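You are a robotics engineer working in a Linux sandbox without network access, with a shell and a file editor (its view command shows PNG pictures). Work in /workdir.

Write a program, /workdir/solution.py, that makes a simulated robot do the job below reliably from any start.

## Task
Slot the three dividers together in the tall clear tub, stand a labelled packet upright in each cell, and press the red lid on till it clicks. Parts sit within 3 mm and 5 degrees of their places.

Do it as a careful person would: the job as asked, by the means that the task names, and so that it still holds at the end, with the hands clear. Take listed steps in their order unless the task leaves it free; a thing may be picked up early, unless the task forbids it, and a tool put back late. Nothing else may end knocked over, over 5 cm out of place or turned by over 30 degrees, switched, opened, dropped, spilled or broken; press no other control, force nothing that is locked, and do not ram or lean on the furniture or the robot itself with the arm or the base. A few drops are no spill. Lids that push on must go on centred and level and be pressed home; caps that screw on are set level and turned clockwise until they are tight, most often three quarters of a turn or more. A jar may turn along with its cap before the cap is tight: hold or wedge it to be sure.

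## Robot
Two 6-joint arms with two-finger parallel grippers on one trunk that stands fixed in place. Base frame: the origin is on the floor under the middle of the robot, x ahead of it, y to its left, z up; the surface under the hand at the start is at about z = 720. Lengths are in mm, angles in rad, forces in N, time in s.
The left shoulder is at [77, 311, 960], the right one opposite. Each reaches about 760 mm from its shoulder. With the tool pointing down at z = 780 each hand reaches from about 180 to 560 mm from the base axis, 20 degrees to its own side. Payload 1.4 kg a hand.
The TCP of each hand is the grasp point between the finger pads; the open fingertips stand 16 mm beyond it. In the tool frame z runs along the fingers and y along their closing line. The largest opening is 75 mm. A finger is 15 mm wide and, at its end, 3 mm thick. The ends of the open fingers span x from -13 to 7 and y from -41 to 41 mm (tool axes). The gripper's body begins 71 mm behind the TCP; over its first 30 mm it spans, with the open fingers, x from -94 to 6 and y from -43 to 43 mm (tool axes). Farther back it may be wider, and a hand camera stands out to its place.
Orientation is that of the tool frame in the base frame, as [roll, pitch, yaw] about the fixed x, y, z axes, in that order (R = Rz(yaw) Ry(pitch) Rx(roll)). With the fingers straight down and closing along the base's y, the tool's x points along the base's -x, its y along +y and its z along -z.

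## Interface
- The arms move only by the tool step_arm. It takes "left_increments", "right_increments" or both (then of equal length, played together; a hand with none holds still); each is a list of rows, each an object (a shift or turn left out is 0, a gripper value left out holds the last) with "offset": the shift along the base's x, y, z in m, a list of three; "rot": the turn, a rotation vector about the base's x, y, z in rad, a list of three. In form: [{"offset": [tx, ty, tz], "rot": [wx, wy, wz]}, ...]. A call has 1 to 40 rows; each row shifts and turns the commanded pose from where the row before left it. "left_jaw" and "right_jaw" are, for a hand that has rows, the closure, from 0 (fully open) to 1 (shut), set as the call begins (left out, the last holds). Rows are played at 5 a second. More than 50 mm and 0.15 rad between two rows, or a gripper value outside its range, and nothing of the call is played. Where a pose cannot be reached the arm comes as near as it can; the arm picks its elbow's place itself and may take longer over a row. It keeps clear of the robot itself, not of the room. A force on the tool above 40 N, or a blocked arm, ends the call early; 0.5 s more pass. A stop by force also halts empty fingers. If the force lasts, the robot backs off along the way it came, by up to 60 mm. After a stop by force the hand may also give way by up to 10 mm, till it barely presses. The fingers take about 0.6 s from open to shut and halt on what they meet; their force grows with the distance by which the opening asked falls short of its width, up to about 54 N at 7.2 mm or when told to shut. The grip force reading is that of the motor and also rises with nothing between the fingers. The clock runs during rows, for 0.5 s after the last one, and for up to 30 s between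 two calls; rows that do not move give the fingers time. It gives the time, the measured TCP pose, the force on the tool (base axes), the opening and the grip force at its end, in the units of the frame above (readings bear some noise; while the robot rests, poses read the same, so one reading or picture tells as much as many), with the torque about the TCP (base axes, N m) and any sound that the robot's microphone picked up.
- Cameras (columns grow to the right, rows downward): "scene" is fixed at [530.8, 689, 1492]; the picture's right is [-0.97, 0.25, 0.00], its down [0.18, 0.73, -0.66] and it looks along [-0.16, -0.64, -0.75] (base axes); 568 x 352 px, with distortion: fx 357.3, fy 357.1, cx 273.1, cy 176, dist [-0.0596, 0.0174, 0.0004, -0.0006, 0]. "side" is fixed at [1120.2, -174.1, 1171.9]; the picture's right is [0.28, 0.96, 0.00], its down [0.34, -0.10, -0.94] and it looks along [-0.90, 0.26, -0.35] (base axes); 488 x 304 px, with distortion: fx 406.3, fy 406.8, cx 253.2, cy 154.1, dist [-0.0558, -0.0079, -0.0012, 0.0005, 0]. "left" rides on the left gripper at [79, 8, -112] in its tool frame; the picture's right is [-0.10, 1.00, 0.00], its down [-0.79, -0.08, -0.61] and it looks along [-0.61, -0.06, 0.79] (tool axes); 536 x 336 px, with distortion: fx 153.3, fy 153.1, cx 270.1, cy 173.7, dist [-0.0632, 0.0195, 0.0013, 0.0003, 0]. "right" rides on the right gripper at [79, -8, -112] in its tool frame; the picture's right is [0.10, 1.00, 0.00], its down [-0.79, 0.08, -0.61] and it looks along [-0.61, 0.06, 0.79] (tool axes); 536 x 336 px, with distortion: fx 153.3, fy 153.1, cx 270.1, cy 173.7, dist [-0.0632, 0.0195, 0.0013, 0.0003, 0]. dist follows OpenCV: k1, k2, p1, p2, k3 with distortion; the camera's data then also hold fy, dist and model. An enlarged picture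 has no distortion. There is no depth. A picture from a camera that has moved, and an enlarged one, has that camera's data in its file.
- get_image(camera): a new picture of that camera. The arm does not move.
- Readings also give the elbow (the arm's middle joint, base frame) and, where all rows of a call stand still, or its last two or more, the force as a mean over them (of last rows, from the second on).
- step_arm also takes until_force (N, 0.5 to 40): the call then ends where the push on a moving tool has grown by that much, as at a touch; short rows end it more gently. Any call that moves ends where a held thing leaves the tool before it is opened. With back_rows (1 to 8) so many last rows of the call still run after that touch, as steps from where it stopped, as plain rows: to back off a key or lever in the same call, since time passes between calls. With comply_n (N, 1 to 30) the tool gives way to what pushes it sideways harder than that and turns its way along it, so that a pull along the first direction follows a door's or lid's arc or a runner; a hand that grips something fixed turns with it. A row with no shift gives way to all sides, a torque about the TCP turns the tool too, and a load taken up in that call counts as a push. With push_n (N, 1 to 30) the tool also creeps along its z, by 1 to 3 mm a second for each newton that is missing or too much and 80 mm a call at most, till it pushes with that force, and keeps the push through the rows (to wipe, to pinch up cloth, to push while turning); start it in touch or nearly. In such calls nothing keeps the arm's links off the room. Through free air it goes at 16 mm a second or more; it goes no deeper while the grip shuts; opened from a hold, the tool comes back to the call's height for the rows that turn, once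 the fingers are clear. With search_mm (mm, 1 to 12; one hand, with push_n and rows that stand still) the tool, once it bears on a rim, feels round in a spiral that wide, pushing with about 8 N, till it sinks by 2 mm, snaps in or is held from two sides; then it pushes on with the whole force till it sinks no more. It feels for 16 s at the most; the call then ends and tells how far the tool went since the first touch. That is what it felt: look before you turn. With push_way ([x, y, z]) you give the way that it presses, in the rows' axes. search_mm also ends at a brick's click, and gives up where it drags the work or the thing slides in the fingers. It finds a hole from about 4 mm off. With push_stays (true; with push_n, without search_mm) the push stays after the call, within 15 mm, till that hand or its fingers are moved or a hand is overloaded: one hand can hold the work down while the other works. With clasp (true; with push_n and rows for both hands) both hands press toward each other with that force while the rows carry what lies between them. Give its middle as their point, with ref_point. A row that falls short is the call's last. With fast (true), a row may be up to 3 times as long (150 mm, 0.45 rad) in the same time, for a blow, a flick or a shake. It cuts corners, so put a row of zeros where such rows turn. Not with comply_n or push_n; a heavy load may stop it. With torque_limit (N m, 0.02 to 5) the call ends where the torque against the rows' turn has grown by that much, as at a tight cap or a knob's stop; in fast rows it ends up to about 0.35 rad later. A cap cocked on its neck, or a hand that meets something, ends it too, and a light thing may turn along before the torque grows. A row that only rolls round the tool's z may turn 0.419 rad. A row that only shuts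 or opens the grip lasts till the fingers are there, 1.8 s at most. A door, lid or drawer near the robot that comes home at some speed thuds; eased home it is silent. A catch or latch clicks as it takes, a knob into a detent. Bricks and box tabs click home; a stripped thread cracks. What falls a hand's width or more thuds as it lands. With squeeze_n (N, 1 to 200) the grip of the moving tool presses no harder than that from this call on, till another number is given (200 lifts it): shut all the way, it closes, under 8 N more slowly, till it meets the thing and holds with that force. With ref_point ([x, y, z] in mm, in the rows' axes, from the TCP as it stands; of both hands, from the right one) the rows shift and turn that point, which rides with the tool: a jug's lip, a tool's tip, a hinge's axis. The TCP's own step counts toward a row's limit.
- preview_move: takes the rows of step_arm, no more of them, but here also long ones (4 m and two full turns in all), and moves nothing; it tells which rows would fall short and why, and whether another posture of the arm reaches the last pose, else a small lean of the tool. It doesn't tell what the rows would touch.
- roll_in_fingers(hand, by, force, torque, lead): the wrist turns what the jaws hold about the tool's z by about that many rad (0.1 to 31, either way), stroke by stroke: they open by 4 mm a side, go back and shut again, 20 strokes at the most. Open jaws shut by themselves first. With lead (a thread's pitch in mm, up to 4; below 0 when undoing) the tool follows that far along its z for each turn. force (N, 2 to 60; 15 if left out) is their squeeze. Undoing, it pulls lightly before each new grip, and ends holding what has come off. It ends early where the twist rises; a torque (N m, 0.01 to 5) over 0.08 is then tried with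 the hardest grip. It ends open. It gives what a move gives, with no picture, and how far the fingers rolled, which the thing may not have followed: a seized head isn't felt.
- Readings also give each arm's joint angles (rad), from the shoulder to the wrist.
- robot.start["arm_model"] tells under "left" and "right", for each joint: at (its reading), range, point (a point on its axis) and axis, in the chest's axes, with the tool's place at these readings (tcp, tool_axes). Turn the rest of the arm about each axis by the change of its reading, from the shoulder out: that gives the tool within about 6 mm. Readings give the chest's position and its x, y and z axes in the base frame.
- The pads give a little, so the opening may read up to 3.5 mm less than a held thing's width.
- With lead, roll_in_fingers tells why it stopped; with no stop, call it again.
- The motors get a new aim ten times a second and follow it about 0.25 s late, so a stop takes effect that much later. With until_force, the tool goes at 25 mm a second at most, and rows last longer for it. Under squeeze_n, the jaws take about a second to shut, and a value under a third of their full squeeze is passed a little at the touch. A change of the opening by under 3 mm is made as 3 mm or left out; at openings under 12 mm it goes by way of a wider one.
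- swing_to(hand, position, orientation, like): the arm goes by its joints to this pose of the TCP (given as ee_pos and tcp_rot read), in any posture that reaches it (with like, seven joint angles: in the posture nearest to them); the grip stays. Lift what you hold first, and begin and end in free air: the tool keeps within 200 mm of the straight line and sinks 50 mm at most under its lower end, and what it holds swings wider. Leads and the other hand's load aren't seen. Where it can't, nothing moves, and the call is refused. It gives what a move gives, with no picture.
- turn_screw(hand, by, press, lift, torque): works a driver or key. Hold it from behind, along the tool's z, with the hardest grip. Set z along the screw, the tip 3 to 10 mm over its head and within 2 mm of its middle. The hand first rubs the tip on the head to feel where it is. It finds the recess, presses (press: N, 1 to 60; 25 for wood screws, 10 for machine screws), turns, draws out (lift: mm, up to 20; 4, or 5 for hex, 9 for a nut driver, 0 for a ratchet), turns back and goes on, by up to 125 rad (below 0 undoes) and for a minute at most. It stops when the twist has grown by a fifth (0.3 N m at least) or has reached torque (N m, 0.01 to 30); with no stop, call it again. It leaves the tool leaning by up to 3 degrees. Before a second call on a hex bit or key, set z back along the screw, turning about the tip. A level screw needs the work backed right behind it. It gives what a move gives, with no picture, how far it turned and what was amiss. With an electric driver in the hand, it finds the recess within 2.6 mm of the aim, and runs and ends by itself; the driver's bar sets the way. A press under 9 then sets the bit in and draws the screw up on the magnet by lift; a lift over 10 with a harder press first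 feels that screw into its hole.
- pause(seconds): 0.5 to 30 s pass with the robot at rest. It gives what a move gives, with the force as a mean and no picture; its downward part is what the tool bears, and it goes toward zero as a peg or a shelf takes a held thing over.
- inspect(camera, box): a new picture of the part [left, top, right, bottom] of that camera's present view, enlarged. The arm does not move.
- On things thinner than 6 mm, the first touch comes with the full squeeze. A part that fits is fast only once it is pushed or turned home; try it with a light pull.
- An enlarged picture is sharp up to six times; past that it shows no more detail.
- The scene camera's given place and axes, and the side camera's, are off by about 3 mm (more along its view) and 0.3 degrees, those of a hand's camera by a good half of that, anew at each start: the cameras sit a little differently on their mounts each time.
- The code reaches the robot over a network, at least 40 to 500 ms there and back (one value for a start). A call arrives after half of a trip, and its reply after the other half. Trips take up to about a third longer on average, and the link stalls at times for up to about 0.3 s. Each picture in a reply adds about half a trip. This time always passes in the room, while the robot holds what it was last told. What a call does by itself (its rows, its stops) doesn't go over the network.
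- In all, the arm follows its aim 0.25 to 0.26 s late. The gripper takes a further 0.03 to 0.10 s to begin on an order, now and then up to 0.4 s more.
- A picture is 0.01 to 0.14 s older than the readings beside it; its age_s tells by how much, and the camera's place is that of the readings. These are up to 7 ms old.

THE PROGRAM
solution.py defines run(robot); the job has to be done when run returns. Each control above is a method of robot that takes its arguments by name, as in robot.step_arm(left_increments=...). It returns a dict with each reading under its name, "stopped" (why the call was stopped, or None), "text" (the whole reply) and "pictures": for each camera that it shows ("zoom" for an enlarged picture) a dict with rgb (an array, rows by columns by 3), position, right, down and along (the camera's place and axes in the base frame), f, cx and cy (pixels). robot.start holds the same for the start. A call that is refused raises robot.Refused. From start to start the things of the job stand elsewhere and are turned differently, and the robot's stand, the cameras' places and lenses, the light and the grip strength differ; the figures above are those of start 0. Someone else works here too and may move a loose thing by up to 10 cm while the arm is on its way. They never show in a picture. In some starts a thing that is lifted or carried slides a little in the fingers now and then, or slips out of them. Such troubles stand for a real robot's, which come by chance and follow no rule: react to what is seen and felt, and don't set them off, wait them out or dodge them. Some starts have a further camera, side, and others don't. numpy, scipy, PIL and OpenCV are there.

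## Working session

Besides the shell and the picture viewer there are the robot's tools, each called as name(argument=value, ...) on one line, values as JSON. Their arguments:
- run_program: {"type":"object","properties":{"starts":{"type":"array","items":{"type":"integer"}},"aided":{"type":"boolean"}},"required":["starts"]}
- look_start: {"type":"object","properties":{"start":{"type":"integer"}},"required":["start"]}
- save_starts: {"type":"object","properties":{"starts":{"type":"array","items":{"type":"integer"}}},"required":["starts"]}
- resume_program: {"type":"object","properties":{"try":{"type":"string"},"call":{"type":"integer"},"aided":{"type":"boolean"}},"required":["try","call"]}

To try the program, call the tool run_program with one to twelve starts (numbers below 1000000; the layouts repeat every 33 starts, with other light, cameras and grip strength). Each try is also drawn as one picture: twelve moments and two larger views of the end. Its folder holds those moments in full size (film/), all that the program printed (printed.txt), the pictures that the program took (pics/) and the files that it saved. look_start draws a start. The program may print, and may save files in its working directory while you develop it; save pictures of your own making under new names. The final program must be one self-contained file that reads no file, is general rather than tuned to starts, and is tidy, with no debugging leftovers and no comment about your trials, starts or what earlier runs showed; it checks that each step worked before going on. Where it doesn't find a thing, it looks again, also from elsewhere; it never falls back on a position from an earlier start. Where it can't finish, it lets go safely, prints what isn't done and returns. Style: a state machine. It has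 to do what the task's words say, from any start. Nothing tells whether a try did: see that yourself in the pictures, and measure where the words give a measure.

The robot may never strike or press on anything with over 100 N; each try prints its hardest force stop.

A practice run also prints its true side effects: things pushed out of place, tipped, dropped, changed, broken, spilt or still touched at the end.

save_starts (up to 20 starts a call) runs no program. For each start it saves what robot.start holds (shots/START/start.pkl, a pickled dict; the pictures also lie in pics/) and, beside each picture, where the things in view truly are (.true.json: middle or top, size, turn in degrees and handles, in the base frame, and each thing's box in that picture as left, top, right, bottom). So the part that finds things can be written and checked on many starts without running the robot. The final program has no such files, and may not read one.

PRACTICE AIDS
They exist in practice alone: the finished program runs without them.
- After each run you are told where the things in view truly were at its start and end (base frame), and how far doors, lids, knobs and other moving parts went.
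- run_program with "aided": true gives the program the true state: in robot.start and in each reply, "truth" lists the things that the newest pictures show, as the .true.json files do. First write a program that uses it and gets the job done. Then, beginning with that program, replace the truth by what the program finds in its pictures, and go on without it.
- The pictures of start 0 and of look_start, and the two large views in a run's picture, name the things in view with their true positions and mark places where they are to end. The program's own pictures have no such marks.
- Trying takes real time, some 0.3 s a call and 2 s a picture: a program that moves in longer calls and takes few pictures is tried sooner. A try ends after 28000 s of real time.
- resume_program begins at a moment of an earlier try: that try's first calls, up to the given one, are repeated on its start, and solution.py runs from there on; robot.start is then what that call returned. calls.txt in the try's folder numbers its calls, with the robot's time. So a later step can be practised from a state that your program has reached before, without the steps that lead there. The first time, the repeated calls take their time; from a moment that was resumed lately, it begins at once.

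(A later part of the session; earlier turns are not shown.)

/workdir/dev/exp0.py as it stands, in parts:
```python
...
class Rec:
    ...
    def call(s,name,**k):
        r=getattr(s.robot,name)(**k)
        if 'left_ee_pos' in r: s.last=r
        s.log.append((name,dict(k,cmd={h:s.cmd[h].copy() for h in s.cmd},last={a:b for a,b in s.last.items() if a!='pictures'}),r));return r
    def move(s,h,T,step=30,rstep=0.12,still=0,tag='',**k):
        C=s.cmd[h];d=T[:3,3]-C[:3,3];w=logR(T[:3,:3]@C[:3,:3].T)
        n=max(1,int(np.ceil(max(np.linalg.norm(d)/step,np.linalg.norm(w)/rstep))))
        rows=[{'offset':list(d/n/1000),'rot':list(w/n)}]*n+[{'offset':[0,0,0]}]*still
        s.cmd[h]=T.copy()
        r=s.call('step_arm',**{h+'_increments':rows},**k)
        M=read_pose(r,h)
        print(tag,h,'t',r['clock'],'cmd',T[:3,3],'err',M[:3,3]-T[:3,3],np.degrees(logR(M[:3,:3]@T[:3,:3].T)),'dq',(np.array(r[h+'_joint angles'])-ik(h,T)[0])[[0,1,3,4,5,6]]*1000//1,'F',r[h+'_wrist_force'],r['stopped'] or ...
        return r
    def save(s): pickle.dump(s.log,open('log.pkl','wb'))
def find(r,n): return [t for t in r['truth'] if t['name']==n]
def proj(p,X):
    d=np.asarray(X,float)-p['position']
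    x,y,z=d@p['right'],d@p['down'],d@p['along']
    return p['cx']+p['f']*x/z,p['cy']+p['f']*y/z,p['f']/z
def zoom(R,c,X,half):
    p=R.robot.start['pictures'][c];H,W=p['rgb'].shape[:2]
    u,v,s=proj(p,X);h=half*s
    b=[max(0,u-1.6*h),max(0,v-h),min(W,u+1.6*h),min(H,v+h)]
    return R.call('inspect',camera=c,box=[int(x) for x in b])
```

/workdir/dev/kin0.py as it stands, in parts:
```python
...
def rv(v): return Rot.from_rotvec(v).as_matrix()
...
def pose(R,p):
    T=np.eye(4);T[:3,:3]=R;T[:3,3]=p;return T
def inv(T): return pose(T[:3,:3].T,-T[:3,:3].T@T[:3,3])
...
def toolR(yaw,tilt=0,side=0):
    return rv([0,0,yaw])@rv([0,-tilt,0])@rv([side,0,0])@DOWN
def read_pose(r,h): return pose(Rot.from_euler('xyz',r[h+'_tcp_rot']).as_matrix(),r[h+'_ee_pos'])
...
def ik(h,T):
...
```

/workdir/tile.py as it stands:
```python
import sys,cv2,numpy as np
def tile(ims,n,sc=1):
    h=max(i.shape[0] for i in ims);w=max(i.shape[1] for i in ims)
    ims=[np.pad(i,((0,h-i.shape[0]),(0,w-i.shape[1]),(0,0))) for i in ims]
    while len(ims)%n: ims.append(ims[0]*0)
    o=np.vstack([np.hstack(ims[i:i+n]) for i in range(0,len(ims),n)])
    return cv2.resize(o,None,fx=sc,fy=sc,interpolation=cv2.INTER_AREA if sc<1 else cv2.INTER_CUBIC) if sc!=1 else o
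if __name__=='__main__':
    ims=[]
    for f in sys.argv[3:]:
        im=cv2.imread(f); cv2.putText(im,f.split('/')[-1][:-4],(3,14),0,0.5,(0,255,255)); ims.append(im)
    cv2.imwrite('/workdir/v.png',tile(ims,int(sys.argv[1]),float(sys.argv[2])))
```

run_program(starts=[2], aided=true)

```text
start 2: the program ran to its end; ended at 79 s after 91 calls; force stops 0; side effects: none; picture: runs/004_start2/film.png
truly, at the start (base frame, mm): tall clear tub middle [432.0, -92.0, 770.0], turned -88.0 degrees; short divider middle [414.0, 60.0, 766.0], turned -14.0 degrees; long divider middle [420.0, 87.0, 766.0], turned -14.0 degrees; long divider middle [407.0, 32.0, 766.0], turned -14.0 degrees; yellow label packet middle [305.0, -34.0, 764.0], turned 117.0 degrees; yellow label packet middle [434.0, -366.0, 764.0], turned 8.0 degrees; yellow label packet middle [319.0, -218.0, 764.0], turned -42.0 degrees; yellow label packet middle [515.0, -333.0, 764.0], turned 41.0 degrees; yellow label packet middle [593.0, -60.0, 764.0], turned -168.0 degrees; yellow label packet middle [410.0, -274.0, 764.0], turned 86.0 degrees; red tub lid middle [421.0, 322.0, 736.0], turned 169.0 degrees; flour scoop middle [600.0, -230.0, 736.0], turned -86.0 degrees; divider rest middle [414.0, 60.0, 734.0], turned -104.0 degrees; small zip bag middle [582.0, 32.0, 722.0]; kitchen scale tare button middle [674.0, -115.0, 739.0], slid to -0.0 (shut 0.0, open 2.0)
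truly, at the end (base frame, mm): tall clear tub middle [432.0, -92.0, 770.0], turned -88.0 degrees; short divider middle [414.0, 60.0, 766.0], turned -14.0 degrees; long divider middle [420.0, 87.0, 766.0], turned -14.0 degrees; long divider middle [407.0, 32.0, 766.0], turned -14.0 degrees; yellow label packet middle [305.0, -34.0, 764.0], turned 117.0 degrees; yellow label packet middle [434.0, -366.0, 764.0], turned 8.0 degrees; yellow label packet middle [319.0, -218.0, 764.0], turned -42.0 degrees; yellow label packet middle [515.0, -333.0, 764.0], turned 41.0 degrees; yellow label packet middle [593.0, -60.0, 764.0], turned -168.0 degrees; yellow label packet middle [410.0, -274.0, 764.0], turned 86.0 degrees; red tub lid middle [421.0, 322.0, 736.0], turned 169.0 degrees; divider rest middle [414.0, 60.0, 734.0], turned -104.0 degrees; small zip bag middle [582.0, 32.0, 722.0]; flour scoop middle [600.0, -230.0, 736.0], turned -86.0 degrees; kitchen scale tare button middle [674.0, -115.0, 739.0], slid to -0.0 (shut 0.0, open 2.0); small zip bag middle [580.0, 142.0, 722.0]
truly, parts that move: kitchen scale tare button slides from 0 (shut) to 2 (open) mm: -0 at the start, -0 to -0 on the way, -0 at the end
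x1 -30 right t 63.6 cmd [432. -92. 900.] err [ -6.8   2.5 -14. ] [-1.24  2.98 -0.78] dq [  8.  44. -14.  24.  -7.  21.] F [8.5, 5.1, 0.1] 
ax1 -30 right t 64.5 cmd [ 432. -122.  900.] err [-4.2  3.2 -7.9] [-0.51  2.   -1.06] dq [  5.  29. -14.  19.  -7.  24.] F [7.5, 2.8, 0.8] 
ax1 30 right t 65.3 cmd [432. -92. 900.] err [ 3.6 -0.1  7.7] [ 1.36 -1.67  0.67] dq [ -6. -38.  28. -31.  -7. -18.] F [-7.6, -3.0, -1.3] 
ax2 30 right t 66.2 cmd [432. -92. 930.] err [5.4 3.6 2.9] [ 1.52 -1.98  0.44] dq [ -1. -28.  31. -49.  -7.  -7.] F [-6.1, -3.3, -1.8] 
ax2 -30 right t 67.2 cmd [432. -92. 900.] err [-4.7 -1.5  7.5] [-0.06  0.88  0.32] dq [  1. -13.  -5.  31.  -7.  -7.] F [1.7, -0.7, 2.2] 
ax2 -30 right t 68.0 cmd [432. -92. 870.] err [-2.5 -0.2 11. ] [0.28 0.28 0.38] dq [  1. -18. -12.  30.  -7.  -7.] F [1.1, 0.1, 1.6] 
ax2 30 right t 68.9 cmd [432. -92. 900.] err [ 2.7  2.7 -3.3] [ 0.91 -0.87  0.32] dq [  1. -13.  31. -41.  -7.  -7.] F [-4.4, -2.8, -1.1] 
yaw 0.01 right t 69.8 cmd [432. -92. 900.] err [-0.8  1.   0.2] [ 0.41  0.03 -0.14] dq [  0. -13.  19. -13.  -7.   2.] F [-7.1, -4.5, -1.6] 
yaw 0.01 right t 70.6 cmd [432. -92. 900.] err [-1.6  0.6  0.6] [ 0.36  0.14 -0.6 ] dq [ -1. -13.  17. -10.  -7.  11.] F [-7.8, -5.0, -2.5] 
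yaw 0.01 right t 71.5 cmd [432. -92. 900.] err [-1.2  0.4  0.6] [ 0.41  0.04 -0.94] dq [ -2. -13.  17. -10.  -7.  15.] F [-2.1, -1.0, -0.6] 
yaw 0.01 right t 72.4 cmd [432. -92. 900.] err [-1.4  0.3  0.6] [ 0.4   0.17 -1.11] dq [ -2. -13.  17.  -7.  -7.  18.] F [-7.4, -4.0, -2.2] 
yaw -0.01 right t 73.2 cmd [432. -92. 900.] err [-1.4  0.4  0.7] [ 0.41  0.17 -0.54] dq [ -1. -12.  17.  -8.  -7.   9.] F [-6.9, -4.7, -2.5] 
yaw -0.01 right t 74.1 cmd [432. -92. 900.] err [-0.8  0.5  1.6] [ 0.46  0.07 -0.08] dq [ -1. -12.  12.  -4.  -7.   0.] F [-8.9, -4.5, -2.6] 
yaw -0.01 right t 75.0 cmd [432. -92. 900.] err [-0.9  0.6  1.7] [0.46 0.06 0.49] dq [  0. -12.  12.  -4.  -7.  -7.] F [-6.4, -4.2, -1.2] 
yaw -0.01 right t 75.8 cmd [432. -92. 900.] err [-0.8  0.8  1.7] [ 0.44 -0.02  0.55] dq [  1. -12.  12.  -6.  -7.  -9.] F [-3.5, -2.0, -0.1] 
yaw -0.01 right t 76.7 cmd [432. -92. 900.] err [-0.9  1.   1.7] [0.46 0.06 0.49] dq [  2. -12.  12.  -6.  -7.  -8.] F [-3.5, -2.2, -0.2] 
yaw -0.01 right t 77.6 cmd [432. -92. 900.] err [-0.8  0.8  1.7] [0.46 0.05 0.61] dq [  0. -12.  12.  -3.  -5. -11.] F [-4.9, -2.8, -0.8] 
 right t 79.1 cmd [432. -92. 850.] err [-2.4  0.  12.9] [0.33 0.18 0.49] dq [  0. -25.  -9.  32.  -7.  -9.] F [-0.2, 0.0, 1.4]
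```

```bash
cd /workdir; cut -c1-170 runs/004_start2/printed.txt | sed 's/right t [0-9.]* //; s/  */ /g' | head -72; ls runs/004_start2 runs/004_start2/pics; python3 tile.py 2 1.5 runs/004_start2/pics/0[89]*.png
```

```text
 cmd [432. -92. 900.] err [-0.1 1. 2.7] [ 0.97 -0.53 -1.45] dq [ -5. -24. 26. -20. -11. 22.] F [-8.5, -5.1, -3.1] 
 cmd [432. -92. 900.] err [-0.6 0.2 3.1] [ 0.81 -0.22 -0.88] dq [ -5. -24. 26. -15. -11. 10.] F [-6.7, -3.4, -1.7] 
ax0 1 cmd [433. -92. 900.] err [-0.7 0.8 5.2] [ 0.97 -0.52 -0.76] dq [ -4. -27. 24. -14. -11. 9.] F [-8.7, -4.9, -1.8] 
ax0 1 cmd [434. -92. 900.] err [-1.6 0.7 5. ] [ 0.91 -0.42 -0.76] dq [ -3. -29. 27. -14. -11. 10.] F [-8.9, -4.8, -3.5] 
ax0 1 cmd [435. -92. 900.] err [-1.9 0.4 5. ] [ 0.91 -0.42 -0.65] dq [ -2. -31. 34. -16. -11. 10.] F [-8.3, -3.9, -1.7] 
ax0 1 cmd [436. -92. 900.] err [-1.5 1. 5.3] [ 0.91 -0.42 -0.65] dq [ -2. -31. 29. -15. -11. 9.] F [-9.5, -4.7, -1.9] 
ax0 1 cmd [437. -92. 900.] err [-1.5 1.3 5.4] [ 0.97 -0.52 -0.65] dq [ -1. -30. 27. -15. -11. 10.] F [-8.2, -4.9, -2.6] 
ax0 1 cmd [438. -92. 900.] err [-2.6 1.2 5.3] [ 0.91 -0.42 -0.65] dq [ 0. -33. 35. -17. -11. 11.] F [-9.7, -3.9, -2.1] 
ax0 1 cmd [439. -92. 900.] err [-1.9 1.7 5.3] [ 0.97 -0.52 -0.65] dq [ 1. -32. 32. -17. -11. 12.] F [-9.9, -4.5, -1.6] 
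ax0 1 cmd [440. -92. 900.] err [-2.5 1.5 5.4] [ 0.92 -0.42 -0.53] dq [ 0. -34. 35. -18. -11. 11.] F [-9.5, -4.5, -1.3] 
ax0 -1 cmd [439. -92. 900.] err [-1.5 1.5 5.5] [ 0.92 -0.42 -0.53] dq [ -1. -29. 25. -12. -11. 10.] F [-10.3, -5.4, -2.3] 
ax0 -1 cmd [438. -92. 900.] err [-0.4 1.6 5.5] [ 0.92 -0.42 -0.53] dq [ 0. -23. 14. -8. -11. 9.] F [-7.4, -3.7, -0.8] 
ax0 -1 cmd [437. -92. 900.] err [0.6 1.9 5.5] [ 0.97 -0.52 -0.53] dq [ -1. -18. 4. -4. -11. 8.] F [-1.1, -0.8, 0.9] 
ax0 -1 cmd [436. -92. 900.] err [0.9 2. 5. ] [ 0.92 -0.42 -0.42] dq [ -2. -12. -2. -1. -11. 7.] F [2.6, 2.2, 1.4] 
ax0 -1 cmd [435. -92. 900.] err [0.3 1.5 3.3] [ 0.72 -0.06 -0.42] dq [ -2. -7. -3. 3. -11. 6.] F [3.9, 1.9, 3.4] 
ax0 -1 cmd [434. -92. 900.] err [0.8 1.4 2.8] [ 0.67 0.04 -0.42] dq [ -3. -3. -11. 7. -11. 5.] F [4.1, 2.6, 2.7] 
ax0 -1 cmd [433. -92. 900.] err [0.1 0.7 0.2] [ 0.42 0.49 -0.43] dq [ -4. 2. -6. 6. -11. 4.] F [5.3, 2.8, 2.7] 
ax0 -1 cmd [432. -92. 900.] err [ 0.7 0.5 -0.9] [ 0.4 0.54 -0.43] dq [ -5. 7. -11. 8. -11. 3.] F [6.2, 3.5, 1.2] 
ax0 -1 cmd [431. -92. 900.] err [ 0.2 -0.1 -2.7] [ 0.23 0.84 -0.37] dq [ -4. 12. -11. 7. -11. 2.] F [6.7, 3.0, 1.7] 
ax0 -1 cmd [430. -92. 900.] err [-0.9 -1. -6.5] [-0.14 1.29 -0.37] dq [ -5. 16. -3. 5. -11. 1.] F [8.5, 4.0, 1.7] 
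ax0 -1 cmd [429. -92. 900.] err [ 0.2 -0.8 -6.9] [-0.14 1.29 -0.37] dq [ -7. 21. -10. 6. -11. -1.] F [8.6, 4.3, 0.8] 
ax0 -1 cmd [428. -92. 900.] err [ 0.8 -1.1 -7.8] [-0.2 1.39 -0.37] dq [ -8. 26. -14. 8. -11. -2.] F [8.8, 4.0, 0.9] 
ax0 4 cmd [432. -92. 900.] err [-4.1 -1.6 -8.6] [-0.28 1.54 -0.37] dq [ -3. 6. 26. -8. -11. 3.] F [-2.0, -1.1, -2.7] 
ax1 1 cmd [432. -91. 900.] err [-3.9 -2.3 -8.1] [-0.22 1.44 -0.37] dq [ -5. 4. 27. -10. -11. 1.] F [-4.2, -3.6, -2.6] 
ax1 1 cmd [432. -90. 900.] err [-2.3 -2.5 -6.6] [-0.09 1.19 -0.37] dq [ -7. 1. 26. -10. -11. -1.] F [-3.8, -3.1, -2.4] 
ax1 1 cmd [432. -89. 900.] err [-2.3 -3.3 -6.5] [-0.06 1.14 -0.31] dq [ -9. -2. 31. -13. -11. -3.] F [-4.3, -3.3, -2.2] 
ax1 1 cmd [432. -88. 900.] err [-0.7 -3.2 -4.7] [ 0.16 0.74 -0.37] dq [ -9. -5. 26. -13. -9. -5.] F [-5.5, -3.1, -1.4] 
ax1 1 cmd [432. -87. 900.] err [-1.2 -2.7 -4.1] [ 0.19 0.69 -0.14] dq [ -8. -8. 28. -14. -9. -5.] F [-4.8, -2.6, -2.5] 
ax1 1 cmd [432. -86. 900.] err [-0.7 -2.5 -2.8] [ 0.29 0.49 -0.02] dq [ -7. -11. 28. -15. -9. -6.] F [-6.2, -4.1, -2.6] 
ax1 1 cmd [432. -85. 900.] err [-0.9 -3.4 -2.7] [ 0.29 0.49 -0.02] dq [ -9. -14. 34. -15. -9. -8.] F [-5.9, -4.0, -2.3] 
ax1 1 cmd [432. -84. 900.] err [-0.8 -2.5 -1.2] [0.38 0.34 0.09] dq [ -7. -17. 32. -18. -9. -8.] F [-5.4, -4.3, -2.2] 
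ax1 -1 cmd [432. -85. 900.] err [-1. -1.4 -1.2] [0.38 0.34 0.09] dq [ -5. -14. 27. -13. -9. -6.] F [-6.4, -4.3, -2.3] 
ax1 -1 cmd [432. -86. 900.] err [-0.8 -0.5 -1.1] [0.43 0.24 0.09] dq [ -3. -11. 21. -11. -9. -4.] F [-5.1, -4.0, -0.9] 
ax1 -1 cmd [432. -87. 900.] err [-0.6 0.4 -1. ] [0.43 0.24 0.09] dq [ -2. -8. 16. -10. -9. -3.] F [-0.8, -1.7, -1.1] 
ax1 -1 cmd [432. -88. 900.] err [-0.5 1.4 -1. ] [0.43 0.24 0.09] dq [ 0. -5. 10. -8. -9. -1.] F [-1.1, -2.1, 0.0] 
ax1 -1 cmd [432. -89. 900.] err [ 0. 1.6 -0.8] [ 0.43 0.24 -0.02] dq [ 0. -2. 5. -6. -9. 1.] F [-0.4, 0.2, -0.8] 
ax1 -1 cmd [432. -90. 900.] err [ 0.3 2.1 -0.8] [ 0.49 0.13 -0.19] dq [ 0. 1. 0. -3. -9. 3.] F [2.7, 2.5, 1.2] 
ax1 -1 cmd [432. -91. 900.] err [ 0.7 2.7 -1.1] [ 0.43 0.24 -0.2 ] dq [ 0. 4. -6. -1. -9. 3.] F [5.7, 3.6, 1.8] 
ax1 -1 cmd [432. -92. 900.] err [-0.4 3.3 -1.8] [ 0.37 0.46 -0.14] dq [ 2. 6. -5. 1. -9. 5.] F [5.5, 3.7, 1.6] 
ax1 -1 cmd [432. -93. 900.] err [-0.8 3.5 -2.3] [ 0.24 0.59 -0.2 ] dq [ 3. 9. -7. 2. -9. 6.] F [6.4, 4.4, 1.3] 
ax1 -1 cmd [432. -94. 900.] err [-0.8 4.4 -2.4] [ 0.24 0.59 -0.25] dq [ 5. 12. -12. 4. -9. 8.] F [6.2, 4.5, 2.1] 
ax1 -1 cmd [432. -95. 900.] err [-2.1 4.6 -4.1] [ 0.1 0.84 -0.26] dq [ 6. 15. -12. 6. -9. 10.] F [6.1, 4.1, 1.3] 
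ax1 -1 cmd [432. -96. 900.] err [-2.3 5.2 -4.3] [ 0.05 0.94 -0.14] dq [ 8. 18. -13. 8. -9. 12.] F [7.4, 4.2, 2.2] 
ax1 4 cmd [432. -92. 900.] err [-2.5 1.5 -4.4] [ 0.05 0.94 -0.14] dq [ 2. 6. 7. -1. -9. 5.] F [1.6, 1.1, 0.6] 
ax2 1 cmd [432. -92. 901.] err [-2.7 1.6 -5.3] [-0.01 1.04 -0.14] dq [ 2. 6. 12. -5. -9. 5.] F [1.0, 0.9, -1.0] 
ax2 1 cmd [432. -92. 902.] err [-2.8 1.5 -6.2] [-0.01 1.04 -0.14] dq [ 2. 6. 16. -7. -9. 5.] F [-0.8, 0.5, -1.3] 
ax2 1 cmd [432. -92. 903.] err [-2.8 1.5 -7.1] [-0.01 1.04 -0.14] dq [ 2. 6. 20. -11. -9. 5.] F [-1.5, -0.7, -1.6] 
ax2 1 cmd [432. -92. 904.] err [-3. 1.3 -7.8] [-0.01 1.04 -0.14] dq [ 2. 5. 23. -13. -9. 5.] F [-1.6, -1.9, -3.6] 
ax2 1 cmd [432. -92. 905.] err [-3.4 1. -8.6] [-0.09 1.19 -0.14] dq [ 2. 5. 27. -16. -9. 5.] F [-3.5, -2.3, -2.3] 
ax2 1 cmd [432. -92. 906.] err [-3.6 0.8 -8.9] [-0.09 1.19 -0.14] dq [ 1. 5. 28. -14. -9. 5.] F [-3.6, -1.6, -2.2] 
ax2 1 cmd [432. -92. 907.] err [-3.1 0.8 -8.3] [-0.03 1.09 -0.14] dq [ 1. 4. 27. -16. -9. 5.] F [-4.6, -1.0, -2.0] 
ax2 1 cmd [432. -92. 908.] err [-2.6 1. -7.1] [-0.01 1.04 -0.14] dq [ 1. 4. 22. -13. -9. 5.] F [-4.1, -3.0, -2.3] 
ax2 -1 cmd [432. -92. 907.] err [-2.4 1.2 -6.1] [ 0.05 0.94 -0.14] dq [ 2. 4. 17. -11. -9. 5.] F [-0.6, -0.6, 0.1] 
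ax2 -1 cmd [432. -92. 906.] err [-2.3 1.3 -5.1] [ 0.05 0.94 -0.14] dq [ 2. 5. 13. -6. -9. 5.] F [0.1, -0.8, -1.1] 
ax2 -1 cmd [432. -92. 905.] err [-2.2 1.3 -4.1] [ 0.1 0.84 -0.14] dq [ 2. 5. 8. -2. -9. 5.] F [-1.0, 0.4, 0.3] 
ax2 -1 cmd [432. -92. 904.] err [-2.2 1.4 -3.3] [ 0.1 0.84 -0.14] dq [ 1. 5. 6. 1. -9. 5.] F [3.4, 3.2, 0.7] 
ax2 -1 cmd [432. -92. 903.] err [-1.8 1.5 -2.4] [ 0.16 0.74 -0.14] dq [ 1. 6. 1. 3. -9. 5.] F [5.1, 2.6, 0.6] 
ax2 -1 cmd [432. -92. 902.] err [-1.3 2.1 -1.4] [ 0.24 0.59 -0.14] dq [ 1. 6. -3. 5. -9. 5.] F [5.3, 4.0, 1.5] 
ax2 -1 cmd [432. -92. 901.] err [-0.9 2.4 -0.5] [ 0.3 0.49 -0.14] dq [ 2. 6. -7. 6. -9. 5.] F [5.1, 4.1, 1.1] 
ax2 -1 cmd [432. -92. 900.] err [-0.6 2.2 -0.1] [ 0.32 0.44 -0.14] dq [ 2. 6. -9. 6. -9. 5.] F [4.9, 3.1, 2.0] 
ax2 -1 cmd [432. -92. 899.] err [-1.2 1.7 -1.2] [ 0.21 0.64 -0.14] dq [ 1. 4. -4. 8. -9. 5.] F [5.3, 3.4, 1.1] 
ax2 -1 cmd [432. -92. 898.] err [-0.7 2. -0.4] [ 0.27 0.54 -0.14] dq [ 1. 4. -8. 8. -9. 5.] F [5.0, 3.3, 1.9] 
ax2 -1 cmd [432. -92. 897.] err [-1. 2.1 -0.5] [ 0.27 0.54 -0.14] dq [ 1. 5. -7. 9. -9. 5.] F [6.5, 3.2, 2.6] 
ax2 -1 cmd [432. -92. 896.] err [-0.6 2.2 -0.3] [ 0.3 0.49 -0.14] dq [ 1. 5. -9. 7. -9. 5.] F [5.1, 2.6, 2.2] 
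ax2 4 cmd [432. -92. 900.] err [-0.8 2. -4.5] [ 0.3 0.49 -0.14] dq [ 1. 4. 7. -8. -9. 5.] F [0.1, 1.0, -2.0] 
ax0 30 cmd [462. -92. 900.] err [6.1 8.8 8. ] [ 2.15 -2.94 -0.52] dq [ 5. -47. 46. -64. -9. 15.] F [-6.7, -2.4, -0.1] 
ax0 -30 cmd [432. -92. 900.] err [-3.7 -3.3 -7.2] [-0.76 2.4 0.37] dq [ -5. 27. -14. 27. -9. -11.] F [9.1, 4.4, 1.6] 
ax0 -30 cmd [402. -92. 900.] err [-2.5 -3.6 -5.7] [-0.89 2.39 0.54] dq [ -6. 28. -20. 32. -9. -18.] F [5.0, 1.9, 1.0] 
ax0 30 cmd [432. -92. 900.] err [2.7 6.7 6.2] [ 1.66 -2.03 -0.36] dq [ 6. -36. 31. -43. -9. 12.] F [-6.1, -2.9, -0.1] 
ax1 30 cmd [432. -62. 900.] err [ 4.9 -0.8 4.2] [ 1.37 -1.47 0.56] dq [ -8. -34. 41. -41. -9. -19.] F [-7.7, -3.2, -2.1] 
ax1 -30 cmd [432. -92. 900.] err [ -6.8 2.5 -14. ] [-1.24 2.98 -0.78] dq [ 8. 44. -14. 24. -7. 21.] F [8.5, 5.1, 0.1] 
ax1 -30 cmd [ 432. -122. 900.] err [-4.2 3.2 -7.9] [-0.51 2. -1.06] dq [ 5. 29. -14. 19. -7. 24.] F [7.5, 2.8, 0.8] 
runs/004_start2:
calls.txt
film
film.png
log.pkl
pics
printed.txt
solution.py

runs/004_start2/pics:
000_left.json
000_left.png
000_right.json
000_right.png
000_scene.json
000_scene.png
000_side.json
000_side.png
102_right.json
102_right.png
103_zoom.json
103_zoom.png
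106_zoom.json
106_zoom.png
[ WARN:0@0.010] global loadsave.cpp:275 findDecoder imread_('runs/004_start2/pics/0[89]*.png'): can't open/read file: check file path/integrity
Traceback (most recent call last):
  File "/workdir/tile.py", line 12, in <module>
    cv2.imwrite('/workdir/v.png',tile(ims,int(sys.argv[1]),float(sys.argv[2])))
                                 ~~~~^^^^^^^^^^^^^^^^^^^^^^^^^^^^^^^^^^^^^^^^^
  File "/workdir/tile.py", line 3, in tile
    h=max(i.shape[0] for i in ims);w=max(i.shape[1] for i in ims)
  File "/workdir/tile.py", line 3, in <genexpr>
    h=max(i.shape[0] for i in ims);w=max(i.shape[1] for i in ims)
          ^^^^^^^
AttributeError: 'NoneType' object has no attribute 'shape'
```

View /workdir/v.png

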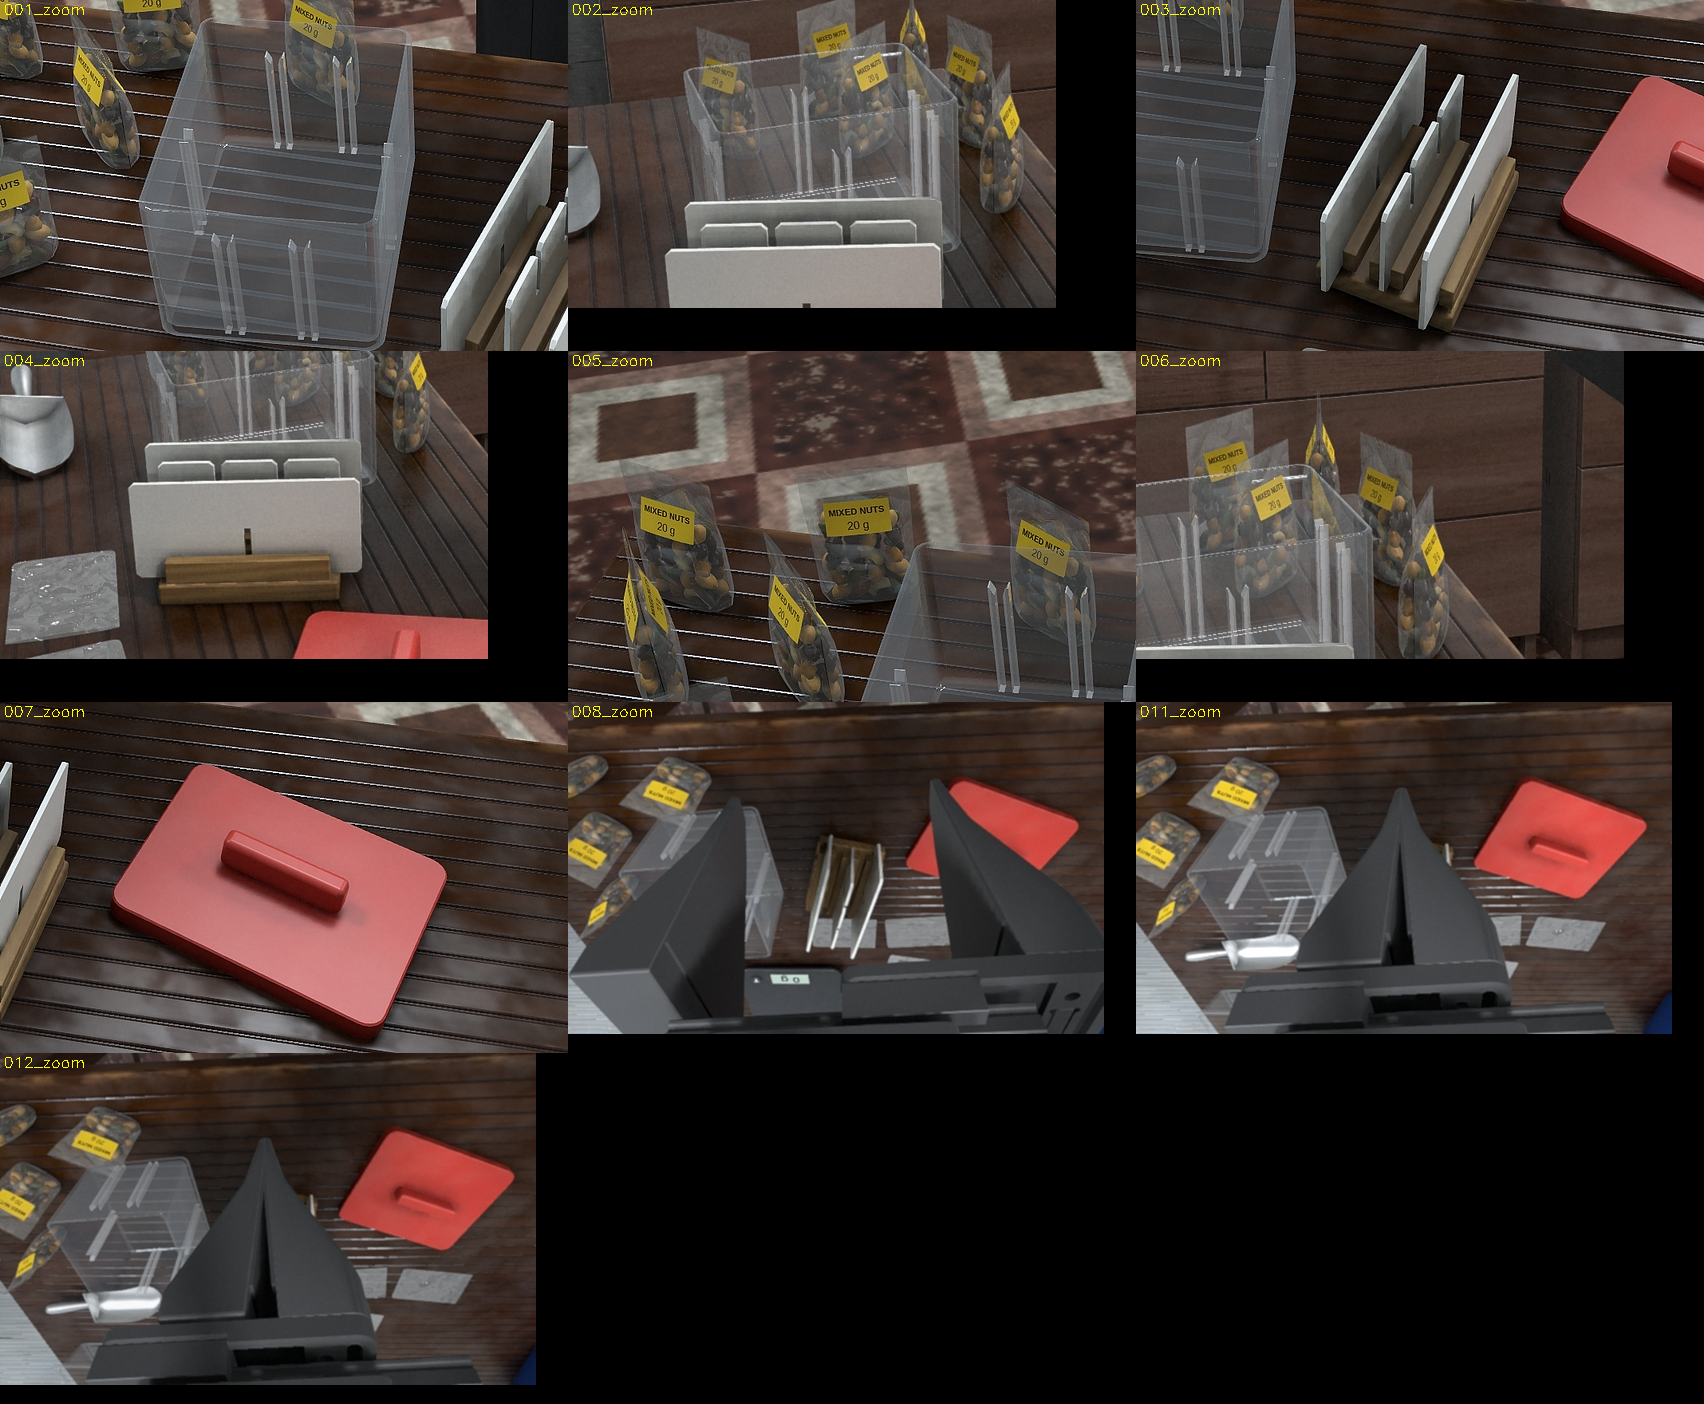

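```bash
cd /workdir; rm v.png; python3 tile.py 2 1.3 runs/004_start2/pics/10*.png
```

```text
(no output)
```

View /workdir/v.png

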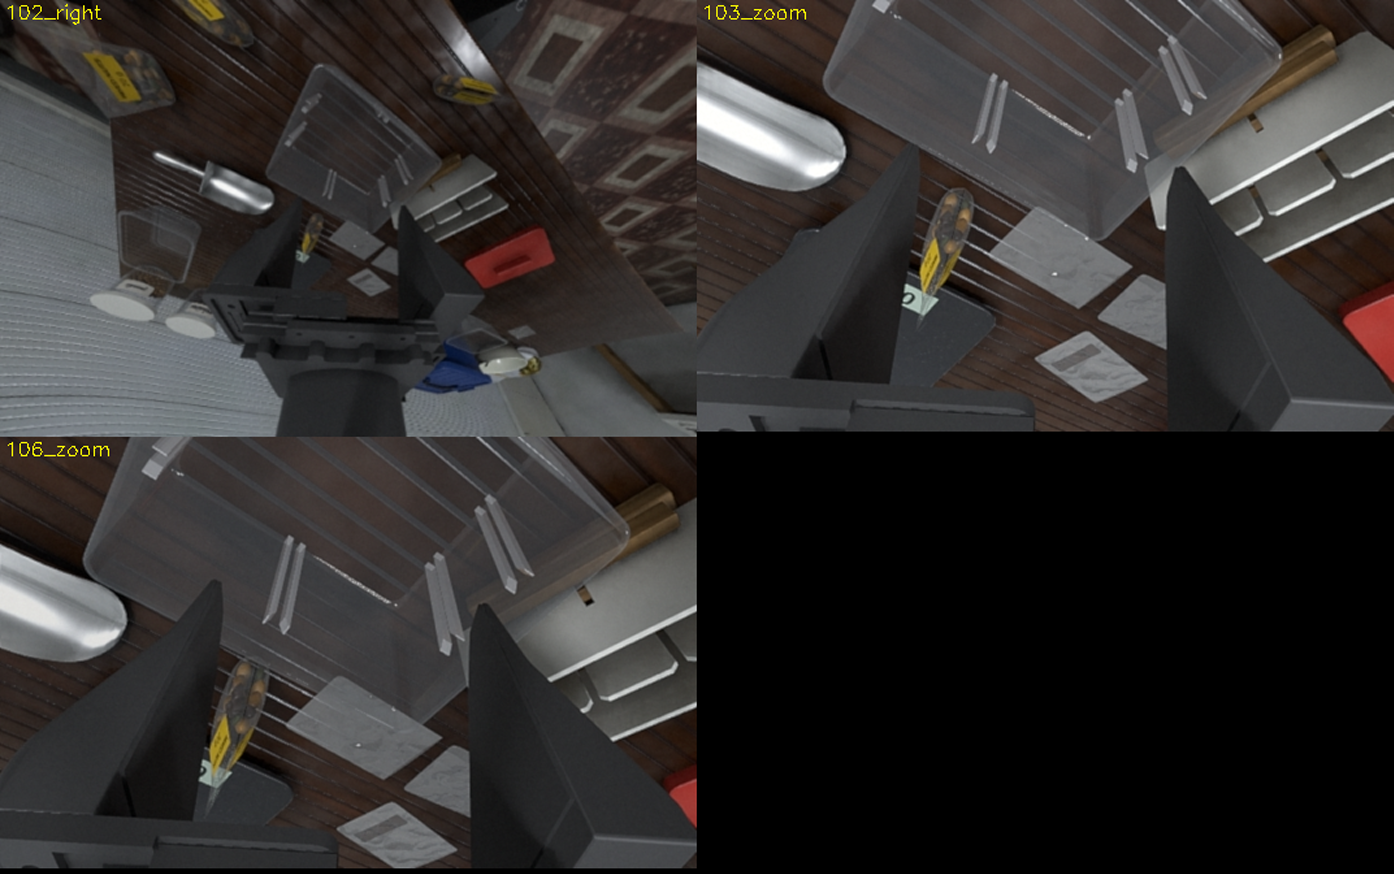

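```bash
cd /workdir; cat > t2.py <<'E'
exec(open('dev/kin0.py').read())
import json
from scipy.optimize import least_squares
np.set_printoptions(precision=2,suppress=True,linewidth=200)
def camT(p): 
    R=np.array([p['right'],p['down'],p['along']]).T
    return pose(Rot.from_matrix(R).as_matrix(),p['position'])
def project(p,T,X):
    c=(X-T[:3,3])@T[:3,:3];x,y=c[...,0]/c[...,2],c[...,1]/c[...,2]
    if 'dist' in p:
        k1,k2,p1,p2,k3=p['dist'];r=x*x+y*y;g=1+k1*r+k2*r*r
        x,y=x*g+2*p1*x*y+p2*(r+2*x*x),y*g+p1*(r+2*y*y)+2*p2*x*y
    return np.stack([p['cx']+p['f']*x,p['cy']+p.get('fy',p['f'])*y],-1)
def corners(t):
    g=np.array([[a,b,c] for a in(-.5,.5) for b in(-.5,.5) for c in(-.5,.5)])*t['size']
    return g@rv([0,0,np.radians(t['yaw'])]).T+t['centre']
def fitcam(p,th):
    H,W=p['rgb'].shape[:2]
    th=[t for t in th if 'size' in t and 'box' in t and min(t['box'][:2])>1 and t['box'][2]<W-2 and t['box'][3]<H-2 and ('packet' in t['name'] or 'divider' in t['name'] or 'tub' in t['name'])]
    T0=camT(p)
    def mk(x): return pose(rv(x[:3])@T0[:3,:3],T0[:3,3]+x[3:]*100)
    def f(x):
        o=[]
        for t in th:
            uv=project(p,mk(x),corners(t));o+=list(np.r_[uv.min(0),uv.max(0)]-t['box'])
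        return np.r_[o,x*0.5]
    s=least_squares(f,np.zeros(6),loss='soft_l1',f_scale=.5)
    return mk(s.x),s,th
if __name__=='__main__':
  for st in range(12):
    d=pickle.load(open(f'shots/{st}/start.pkl','rb'))
    for c in('scene','left','right'):
        p=d['pictures'][c]
        T,s,th=fitcam(p,json.load(open(f'shots/{st}/pics/000_{c}.true.json'))['things'])
        ex=''
        if c!='scene':
            M=read_pose(d,c);ex=(T@inv(camT(p))@M)[:3,3]-M[:3,3]
        print(st,c,len(th),np.degrees(s.x[:3]),s.x[3:]*100,'rms %.2f'%s.fun.std(),ex)
E
python3 t2.py
```

```text
0 scene 12 [ 3.12  1.4  -0.24] [ 20.89 -23.35  59.17] rms 2.13 
0 left 11 [1.21 0.26 2.86] [-9.07  3.59 22.06] rms 2.53 [-9.42  9.93 21.63]
0 right 12 [-1.65  9.43  2.15] [41.07 -0.87 52.6 ] rms 8.29 [21.04 -1.76 41.16]
1 scene 12 [ 1.63 -5.   -0.84] [-59.42 -23.53  72.75] rms 2.80 
1 left 11 [1.38 1.01 4.18] [-4.61 -4.57 14.34] rms 2.80 [-6.17  3.91 12.81]
1 right 12 [0.16 3.46 0.74] [ 8.62 -1.98 14.7 ] rms 4.70 [ 1.53 -0.68 10.19]
2 scene 12 [-2.49 -4.27  1.09] [-31.59  29.51  79.15] rms 2.98 
2 left 9 [ 1.25 -4.26  0.78] [-7.76 11.21  8.87] rms 3.16 [ 0.47 14.73 14.91]
2 right 12 [-0.19  3.38  3.46] [ 24.53 -14.66  16.66] rms 3.91 [ 17.05 -10.49  12.16]
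3 scene 12 [-3.65 -8.25  0.32] [-121.05   51.44   89.71] rms 2.82 
3 left 8 [ 0.28 -2.62 -1.03] [-24.25   2.81   5.54] rms 6.83 [-19.23   1.94   9.15]
3 right 13 [ 2.4   8.57 -0.67] [ 33.46 -14.55  22.92] rms 3.16 [ 15.86 -10.41  12.94]
4 scene 12 [ 1.47  4.96 -0.55] [ 57.25 -22.69 -38.48] rms 2.95 
4 left 12 [-0.37  4.64  2.43] [15.77 -6.08 31.96] rms 2.78 [ 6.75 -3.69 26.04]
4 right 12 [ 1.31  8.19 -0.54] [55.42 -7.04 46.42] rms 3.85 [38.6  -5.   36.41]
5 scene 12 [-4.6  -4.46  1.34] [-40.43  58.75  85.01] rms 3.15 
5 left 11 [ 4.18 -1.39 -3.85] [-6.19 -5.23  4.6 ] rms 1.94 [-4.02 -2.47  5.96]
5 right 12 [ 0.36  5.63 -1.04] [23.91 -6.54 26.48] rms 5.37 [12.58 -7.15 19.26]
6 scene 11 [1.77 0.89 0.03] [21.28 -3.63 42.16] rms 1.93 
6 left 7 [ 3.24  3.27 -1.11] [ 7.1   9.26 36.58] rms 3.91 [ 0.33 14.45 32.12]
6 right 10 [-2.53 -3.28 -2.54] [-32.42  14.32  16.19] rms 3.76 [-25.99   5.7   20.93]
7 scene 12 [-2.56 -7.92  0.73] [-108.38   37.86   66.01] rms 2.20 
7 left 12 [ 1.13 -1.73  2.76] [-19.41  -7.05   6.47] rms 3.55 [-15.72  -0.97   8.79]
7 right 11 [1.26 5.66 0.31] [37.73 -6.2  20.06] rms 2.84 [26.13 -3.24 13.05]
8 scene 12 [-5.14 -5.59  0.6 ] [-65.23  65.15 104.83] rms 2.72 
8 left 11 [ 1.82  0.97 -7.21] [-0.32  7.18 18.44] rms 3.22 [-3.87  1.04 16.72]
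8 right 11 [0.73 3.22 0.6 ] [-1.27  1.96 32.65] rms 5.55 [-7.9   4.25 28.52]
9 scene 11 [ 0.87  1.67 -0.59] [29.98 -9.11 20.34] rms 2.11 
9 left 9 [-0.4   1.41 -1.16] [16.42 33.24 20.86] rms 4.19 [13.43 30.9  19.04]
9 right 10 [-2.08 -2.31  2.92] [-24.2   -3.33  25.4 ] rms 4.76 [-19.99  -3.3   28.42]
10 scene 12 [-3.23 -0.41  0.7 ] [10.13 10.19 60.51] rms 3.81 
10 left 10 [ 2.37  3.47 -0.82] [16.97 -6.35 24.5 ] rms 2.58 [ 9.96 -2.69 19.65]
10 right 12 [ 3.81  5.88 -0.39] [ 35.3  -13.19  27.27] rms 3.65 [23.63 -6.11 20.26]
11 scene 12 [ 0.98  3.99 -0.3 ] [ 78.93 -11.23  -2.46] rms 2.05 
11 left 12 [ 1.64  2.3  -1.43] [19.28 -6.15 25.01] rms 2.24 [14.48 -4.78 21.68]
11 right 12 [ 1.04  2.65 -1.41] [26.   -3.37 16.17] rms 3.27 [20.93 -3.2  12.75]
```

```bash
cd /workdir; cat dev/kin0.py dev/exp0.py > solution.py; cat >> solution.py <<'E'
LO=np.array([-2.58,-1.53,-1,0.4,-1.5,0.1,-2.0]);HI=np.array([3,2.05,1,3,1.5,3,2.0])
def run(robot):
    R=Rec(robot);rng=np.random.default_rng(0)
    st=robot.start
    tub=find(st,'tall clear tub')[0];c=np.array(tub['centre'])
    park={'left':pose(toolR(0.9),[200,500,980]),'right':pose(toolR(-0.9),[200,-500,980])}
    for h in park: R.move(h,park[h])
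    R.call('get_image',camera='scene')
    for cam in('scene','side'):
        zoom(R,cam,c,100)
        zoom(R,cam,find(st,'short divider')[0]['centre'],75)
        zoom(R,cam,find(st,'red tub lid')[0]['centre'],75)
        zoom(R,cam,find(st,'yellow label packet')[0]['centre'],55)
    for h in('right','left'):
        n=0
        for k in range(3000):
            if n>=(22 if h=='right' else 10): break
            s=1 if h=='right' else -1
            az=np.arctan2(c[1]+300*s,c[0]-60)
            T=pose(toolR(az+rng.uniform(-1.9,1.9),rng.uniform(-.25,.5),rng.uniform(-.1,.1)),c*[1,1,0]+[rng.uniform(-60,30),rng.uniform(-50,50),rng.uniform(875,930)])
            q,m=ik(h,T)
            if m<3 or (q<LO).any() or (q>HI).any(): continue
            n+=1
            mid=pose(toolR(az,0.3),[60+380*np.cos(az),-300*s+380*np.sin(az),920])
            R.move(h,mid)
            r=R.move(h,T,still=3)
            M=read_pose(r,h)@inv(read_pose(st,h));p0=st['pictures'][h]
            p=dict(p0,position=M[:3,:3]@p0['position']+M[:3,3],**{a:M[:3,:3]@p0[a] for a in('right','down','along')})
            g=np.array([[a,b,z] for a in(-73,73) for b in(-60,60) for z in(-50,50)])@rv([0,0,np.radians(tub['yaw'])]).T+c
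            uv=np.array([proj(p,x)[:2] for x in g]);uv=(uv-[270,174])*.96+[270,174]
            b=np.clip(np.r_[uv.min(0)-12,uv.max(0)+12],0,[536,336,536,336])
            R.call('inspect',camera=h,box=[int(x) for x in b])
            if n%5==1: R.call('get_image',camera=h)
        R.move(h,mid);R.move(h,park[h])
    R.save()
E
sed -i "s/^        print(tag,h,/        tag and print(tag,h,/" solution.py dev/exp0.py
```

```text
(no output)
```

run_program(starts=[2,4,21], aided=true)

```text
start 2: the program ran to its end; ended at 208 s after 118 calls; force stops 0; side effects: none; picture: runs/005_start2/film.png
truly, at the start (base frame, mm): tall clear tub middle [432.0, -92.0, 770.0], turned -88.0 degrees; short divider middle [414.0, 60.0, 766.0], turned -14.0 degrees; long divider middle [420.0, 87.0, 766.0], turned -14.0 degrees; long divider middle [407.0, 32.0, 766.0], turned -14.0 degrees; yellow label packet middle [305.0, -34.0, 764.0], turned 117.0 degrees; yellow label packet middle [434.0, -366.0, 764.0], turned 8.0 degrees; yellow label packet middle [319.0, -218.0, 764.0], turned -42.0 degrees; yellow label packet middle [515.0, -333.0, 764.0], turned 41.0 degrees; yellow label packet middle [593.0, -60.0, 764.0], turned -168.0 degrees; yellow label packet middle [410.0, -274.0, 764.0], turned 86.0 degrees; red tub lid middle [421.0, 322.0, 736.0], turned 169.0 degrees; flour scoop middle [600.0, -230.0, 736.0], turned -86.0 degrees; divider rest middle [414.0, 60.0, 734.0], turned -104.0 degrees; small zip bag middle [582.0, 32.0, 722.0]; kitchen scale tare button middle [674.0, -115.0, 739.0], slid to -0.0 (shut 0.0, open 2.0)
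truly, at the end (base frame, mm): tall clear tub middle [432.0, -92.0, 770.0], turned -88.0 degrees; short divider middle [414.0, 60.0, 766.0], turned -14.0 degrees; long divider middle [420.0, 87.0, 766.0], turned -14.0 degrees; long divider middle [407.0, 32.0, 766.0], turned -14.0 degrees; yellow label packet middle [305.0, -34.0, 764.0], turned 117.0 degrees; yellow label packet middle [434.0, -366.0, 764.0], turned 8.0 degrees; yellow label packet middle [319.0, -218.0, 764.0], turned -42.0 degrees; yellow label packet middle [515.0, -333.0, 764.0], turned 41.0 degrees; yellow label packet middle [593.0, -60.0, 764.0], turned -168.0 degrees; yellow label packet middle [410.0, -274.0, 764.0], turned 86.0 degrees; red tub lid middle [421.0, 322.0, 736.0], turned 169.0 degrees
truly, parts that move: kitchen scale tare button slides from 0 (shut) to 2 (open) mm: -0 at the start, -0 to -0 on the way, -0 at the end

start 4: the program ran to its end; ended at 242 s after 118 calls; force stops 0; side effects: none; picture: runs/005_start4/film.png
truly, at the start (base frame, mm): tall clear tub middle [483.0, -111.0, 770.0], turned -176.0 degrees; short divider middle [513.0, 35.0, 766.0], turned -15.0 degrees; long divider middle [521.0, 62.0, 766.0], turned -15.0 degrees; long divider middle [506.0, 8.0, 766.0], turned -15.0 degrees; yellow label packet middle [353.0, -233.0, 764.0], turned -72.0 degrees; yellow label packet middle [373.0, -331.0, 764.0], turned 77.0 degrees; yellow label packet middle [361.0, -125.0, 764.0], turned 62.0 degrees; yellow label packet middle [429.0, -240.0, 764.0], turned -135.0 degrees; yellow label packet middle [524.0, -264.0, 764.0], turned 123.0 degrees; yellow label packet middle [442.0, -318.0, 764.0], turned 32.0 degrees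; red tub lid middle [465.0, 206.0, 736.0], turned -113.0 degrees; divider rest middle [513.0, 35.0, 734.0], turned -105.0 degrees; flour scoop middle [650.0, -230.0, 736.0], turned -86.0 degrees; small zip bag middle [632.0, 32.0, 722.0]
truly, at the end (base frame, mm): tall clear tub middle [483.0, -111.0, 770.0], turned -176.0 degrees; short divider middle [513.0, 35.0, 766.0], turned -15.0 degrees; long divider middle [521.0, 62.0, 766.0], turned -15.0 degrees; long divider middle [506.0, 8.0, 766.0], turned -15.0 degrees; yellow label packet middle [353.0, -233.0, 764.0], turned -72.0 degrees; yellow label packet middle [373.0, -331.0, 764.0], turned 77.0 degrees; yellow label packet middle [361.0, -125.0, 764.0], turned 62.0 degrees; yellow label packet middle [429.0, -240.0, 764.0], turned -135.0 degrees; yellow label packet middle [524.0, -264.0, 764.0], turned 123.0 degrees; yellow label packet middle [442.0, -318.0, 764.0], turned 32.0 degrees; red tub lid middle [465.0, 206.0, 736.0], turned -113.0 degrees
truly, parts that move: kitchen scale tare button slides from 0 (shut) to 2 (open) mm: -0 at the start, -0 to -0 on the way, -0 at the end

start 21: the program ran to its end; ended at 226 s after 118 calls; force stops 0; side effects: none; picture: runs/005_start21/film.png
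truly, at the start (base frame, mm): tall clear tub middle [397.0, -93.0, 770.0], turned -99.0 degrees; short divider middle [456.0, 49.0, 766.0], turned 6.0 degrees; long divider middle [453.0, 77.0, 766.0], turned 6.0 degrees; long divider middle [459.0, 21.0, 766.0], turned 6.0 degrees; yellow label packet middle [442.0, -284.0, 764.0], turned 21.0 degrees; yellow label packet middle [269.0, -193.0, 764.0], turned -117.0 degrees; yellow label packet middle [298.0, -288.0, 764.0], turned -24.0 degrees; yellow label packet middle [485.0, -353.0, 764.0], turned 174.0 degrees; yellow label packet middle [348.0, -209.0, 764.0], turned 1.0 degrees; yellow label packet middle [260.0, -8.0, 764.0], turned -86.0 degrees; red tub lid middle [391.0, 246.0, 736.0], turned 166.0 degrees; divider rest middle [456.0, 49.0, 734.0], turned -84.0 degrees; small zip bag middle [530.0, 142.0, 722.0]; small zip bag middle [532.0, 32.0, 722.0]; small zip bag middle [535.0, 252.0, 722.0]; flour scoop middle [550.0, -230.0, 736.0], turned -86.0 degrees
truly, at the end (base frame, mm): tall clear tub middle [397.0, -93.0, 770.0], turned -99.0 degrees; short divider middle [456.0, 49.0, 766.0], turned 6.0 degrees; long divider middle [453.0, 77.0, 766.0], turned 6.0 degrees; long divider middle [459.0, 21.0, 766.0], turned 6.0 degrees; yellow label packet middle [442.0, -284.0, 764.0], turned 21.0 degrees; yellow label packet middle [269.0, -193.0, 764.0], turned -117.0 degrees; yellow label packet middle [298.0, -288.0, 764.0], turned -24.0 degrees; yellow label packet middle [485.0, -353.0, 764.0], turned 174.0 degrees; yellow label packet middle [348.0, -209.0, 764.0], turned 1.0 degrees; yellow label packet middle [260.0, -8.0, 764.0], turned -86.0 degrees; red tub lid middle [391.0, 246.0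, 736.0], turned 166.0 degrees
truly, parts that move: kitchen scale tare button slides from 0 (shut) to 2 (open) mm: -0 at the start, -0 to -0 on the way, -0 at the end
```

```bash
cd /workdir; ls runs; df -h . | tail -1
```

```text
003_start4
004_start2
005_start2
005_start21
005_start4
/dev/vda        252G  1.7G   80G   2% /
```

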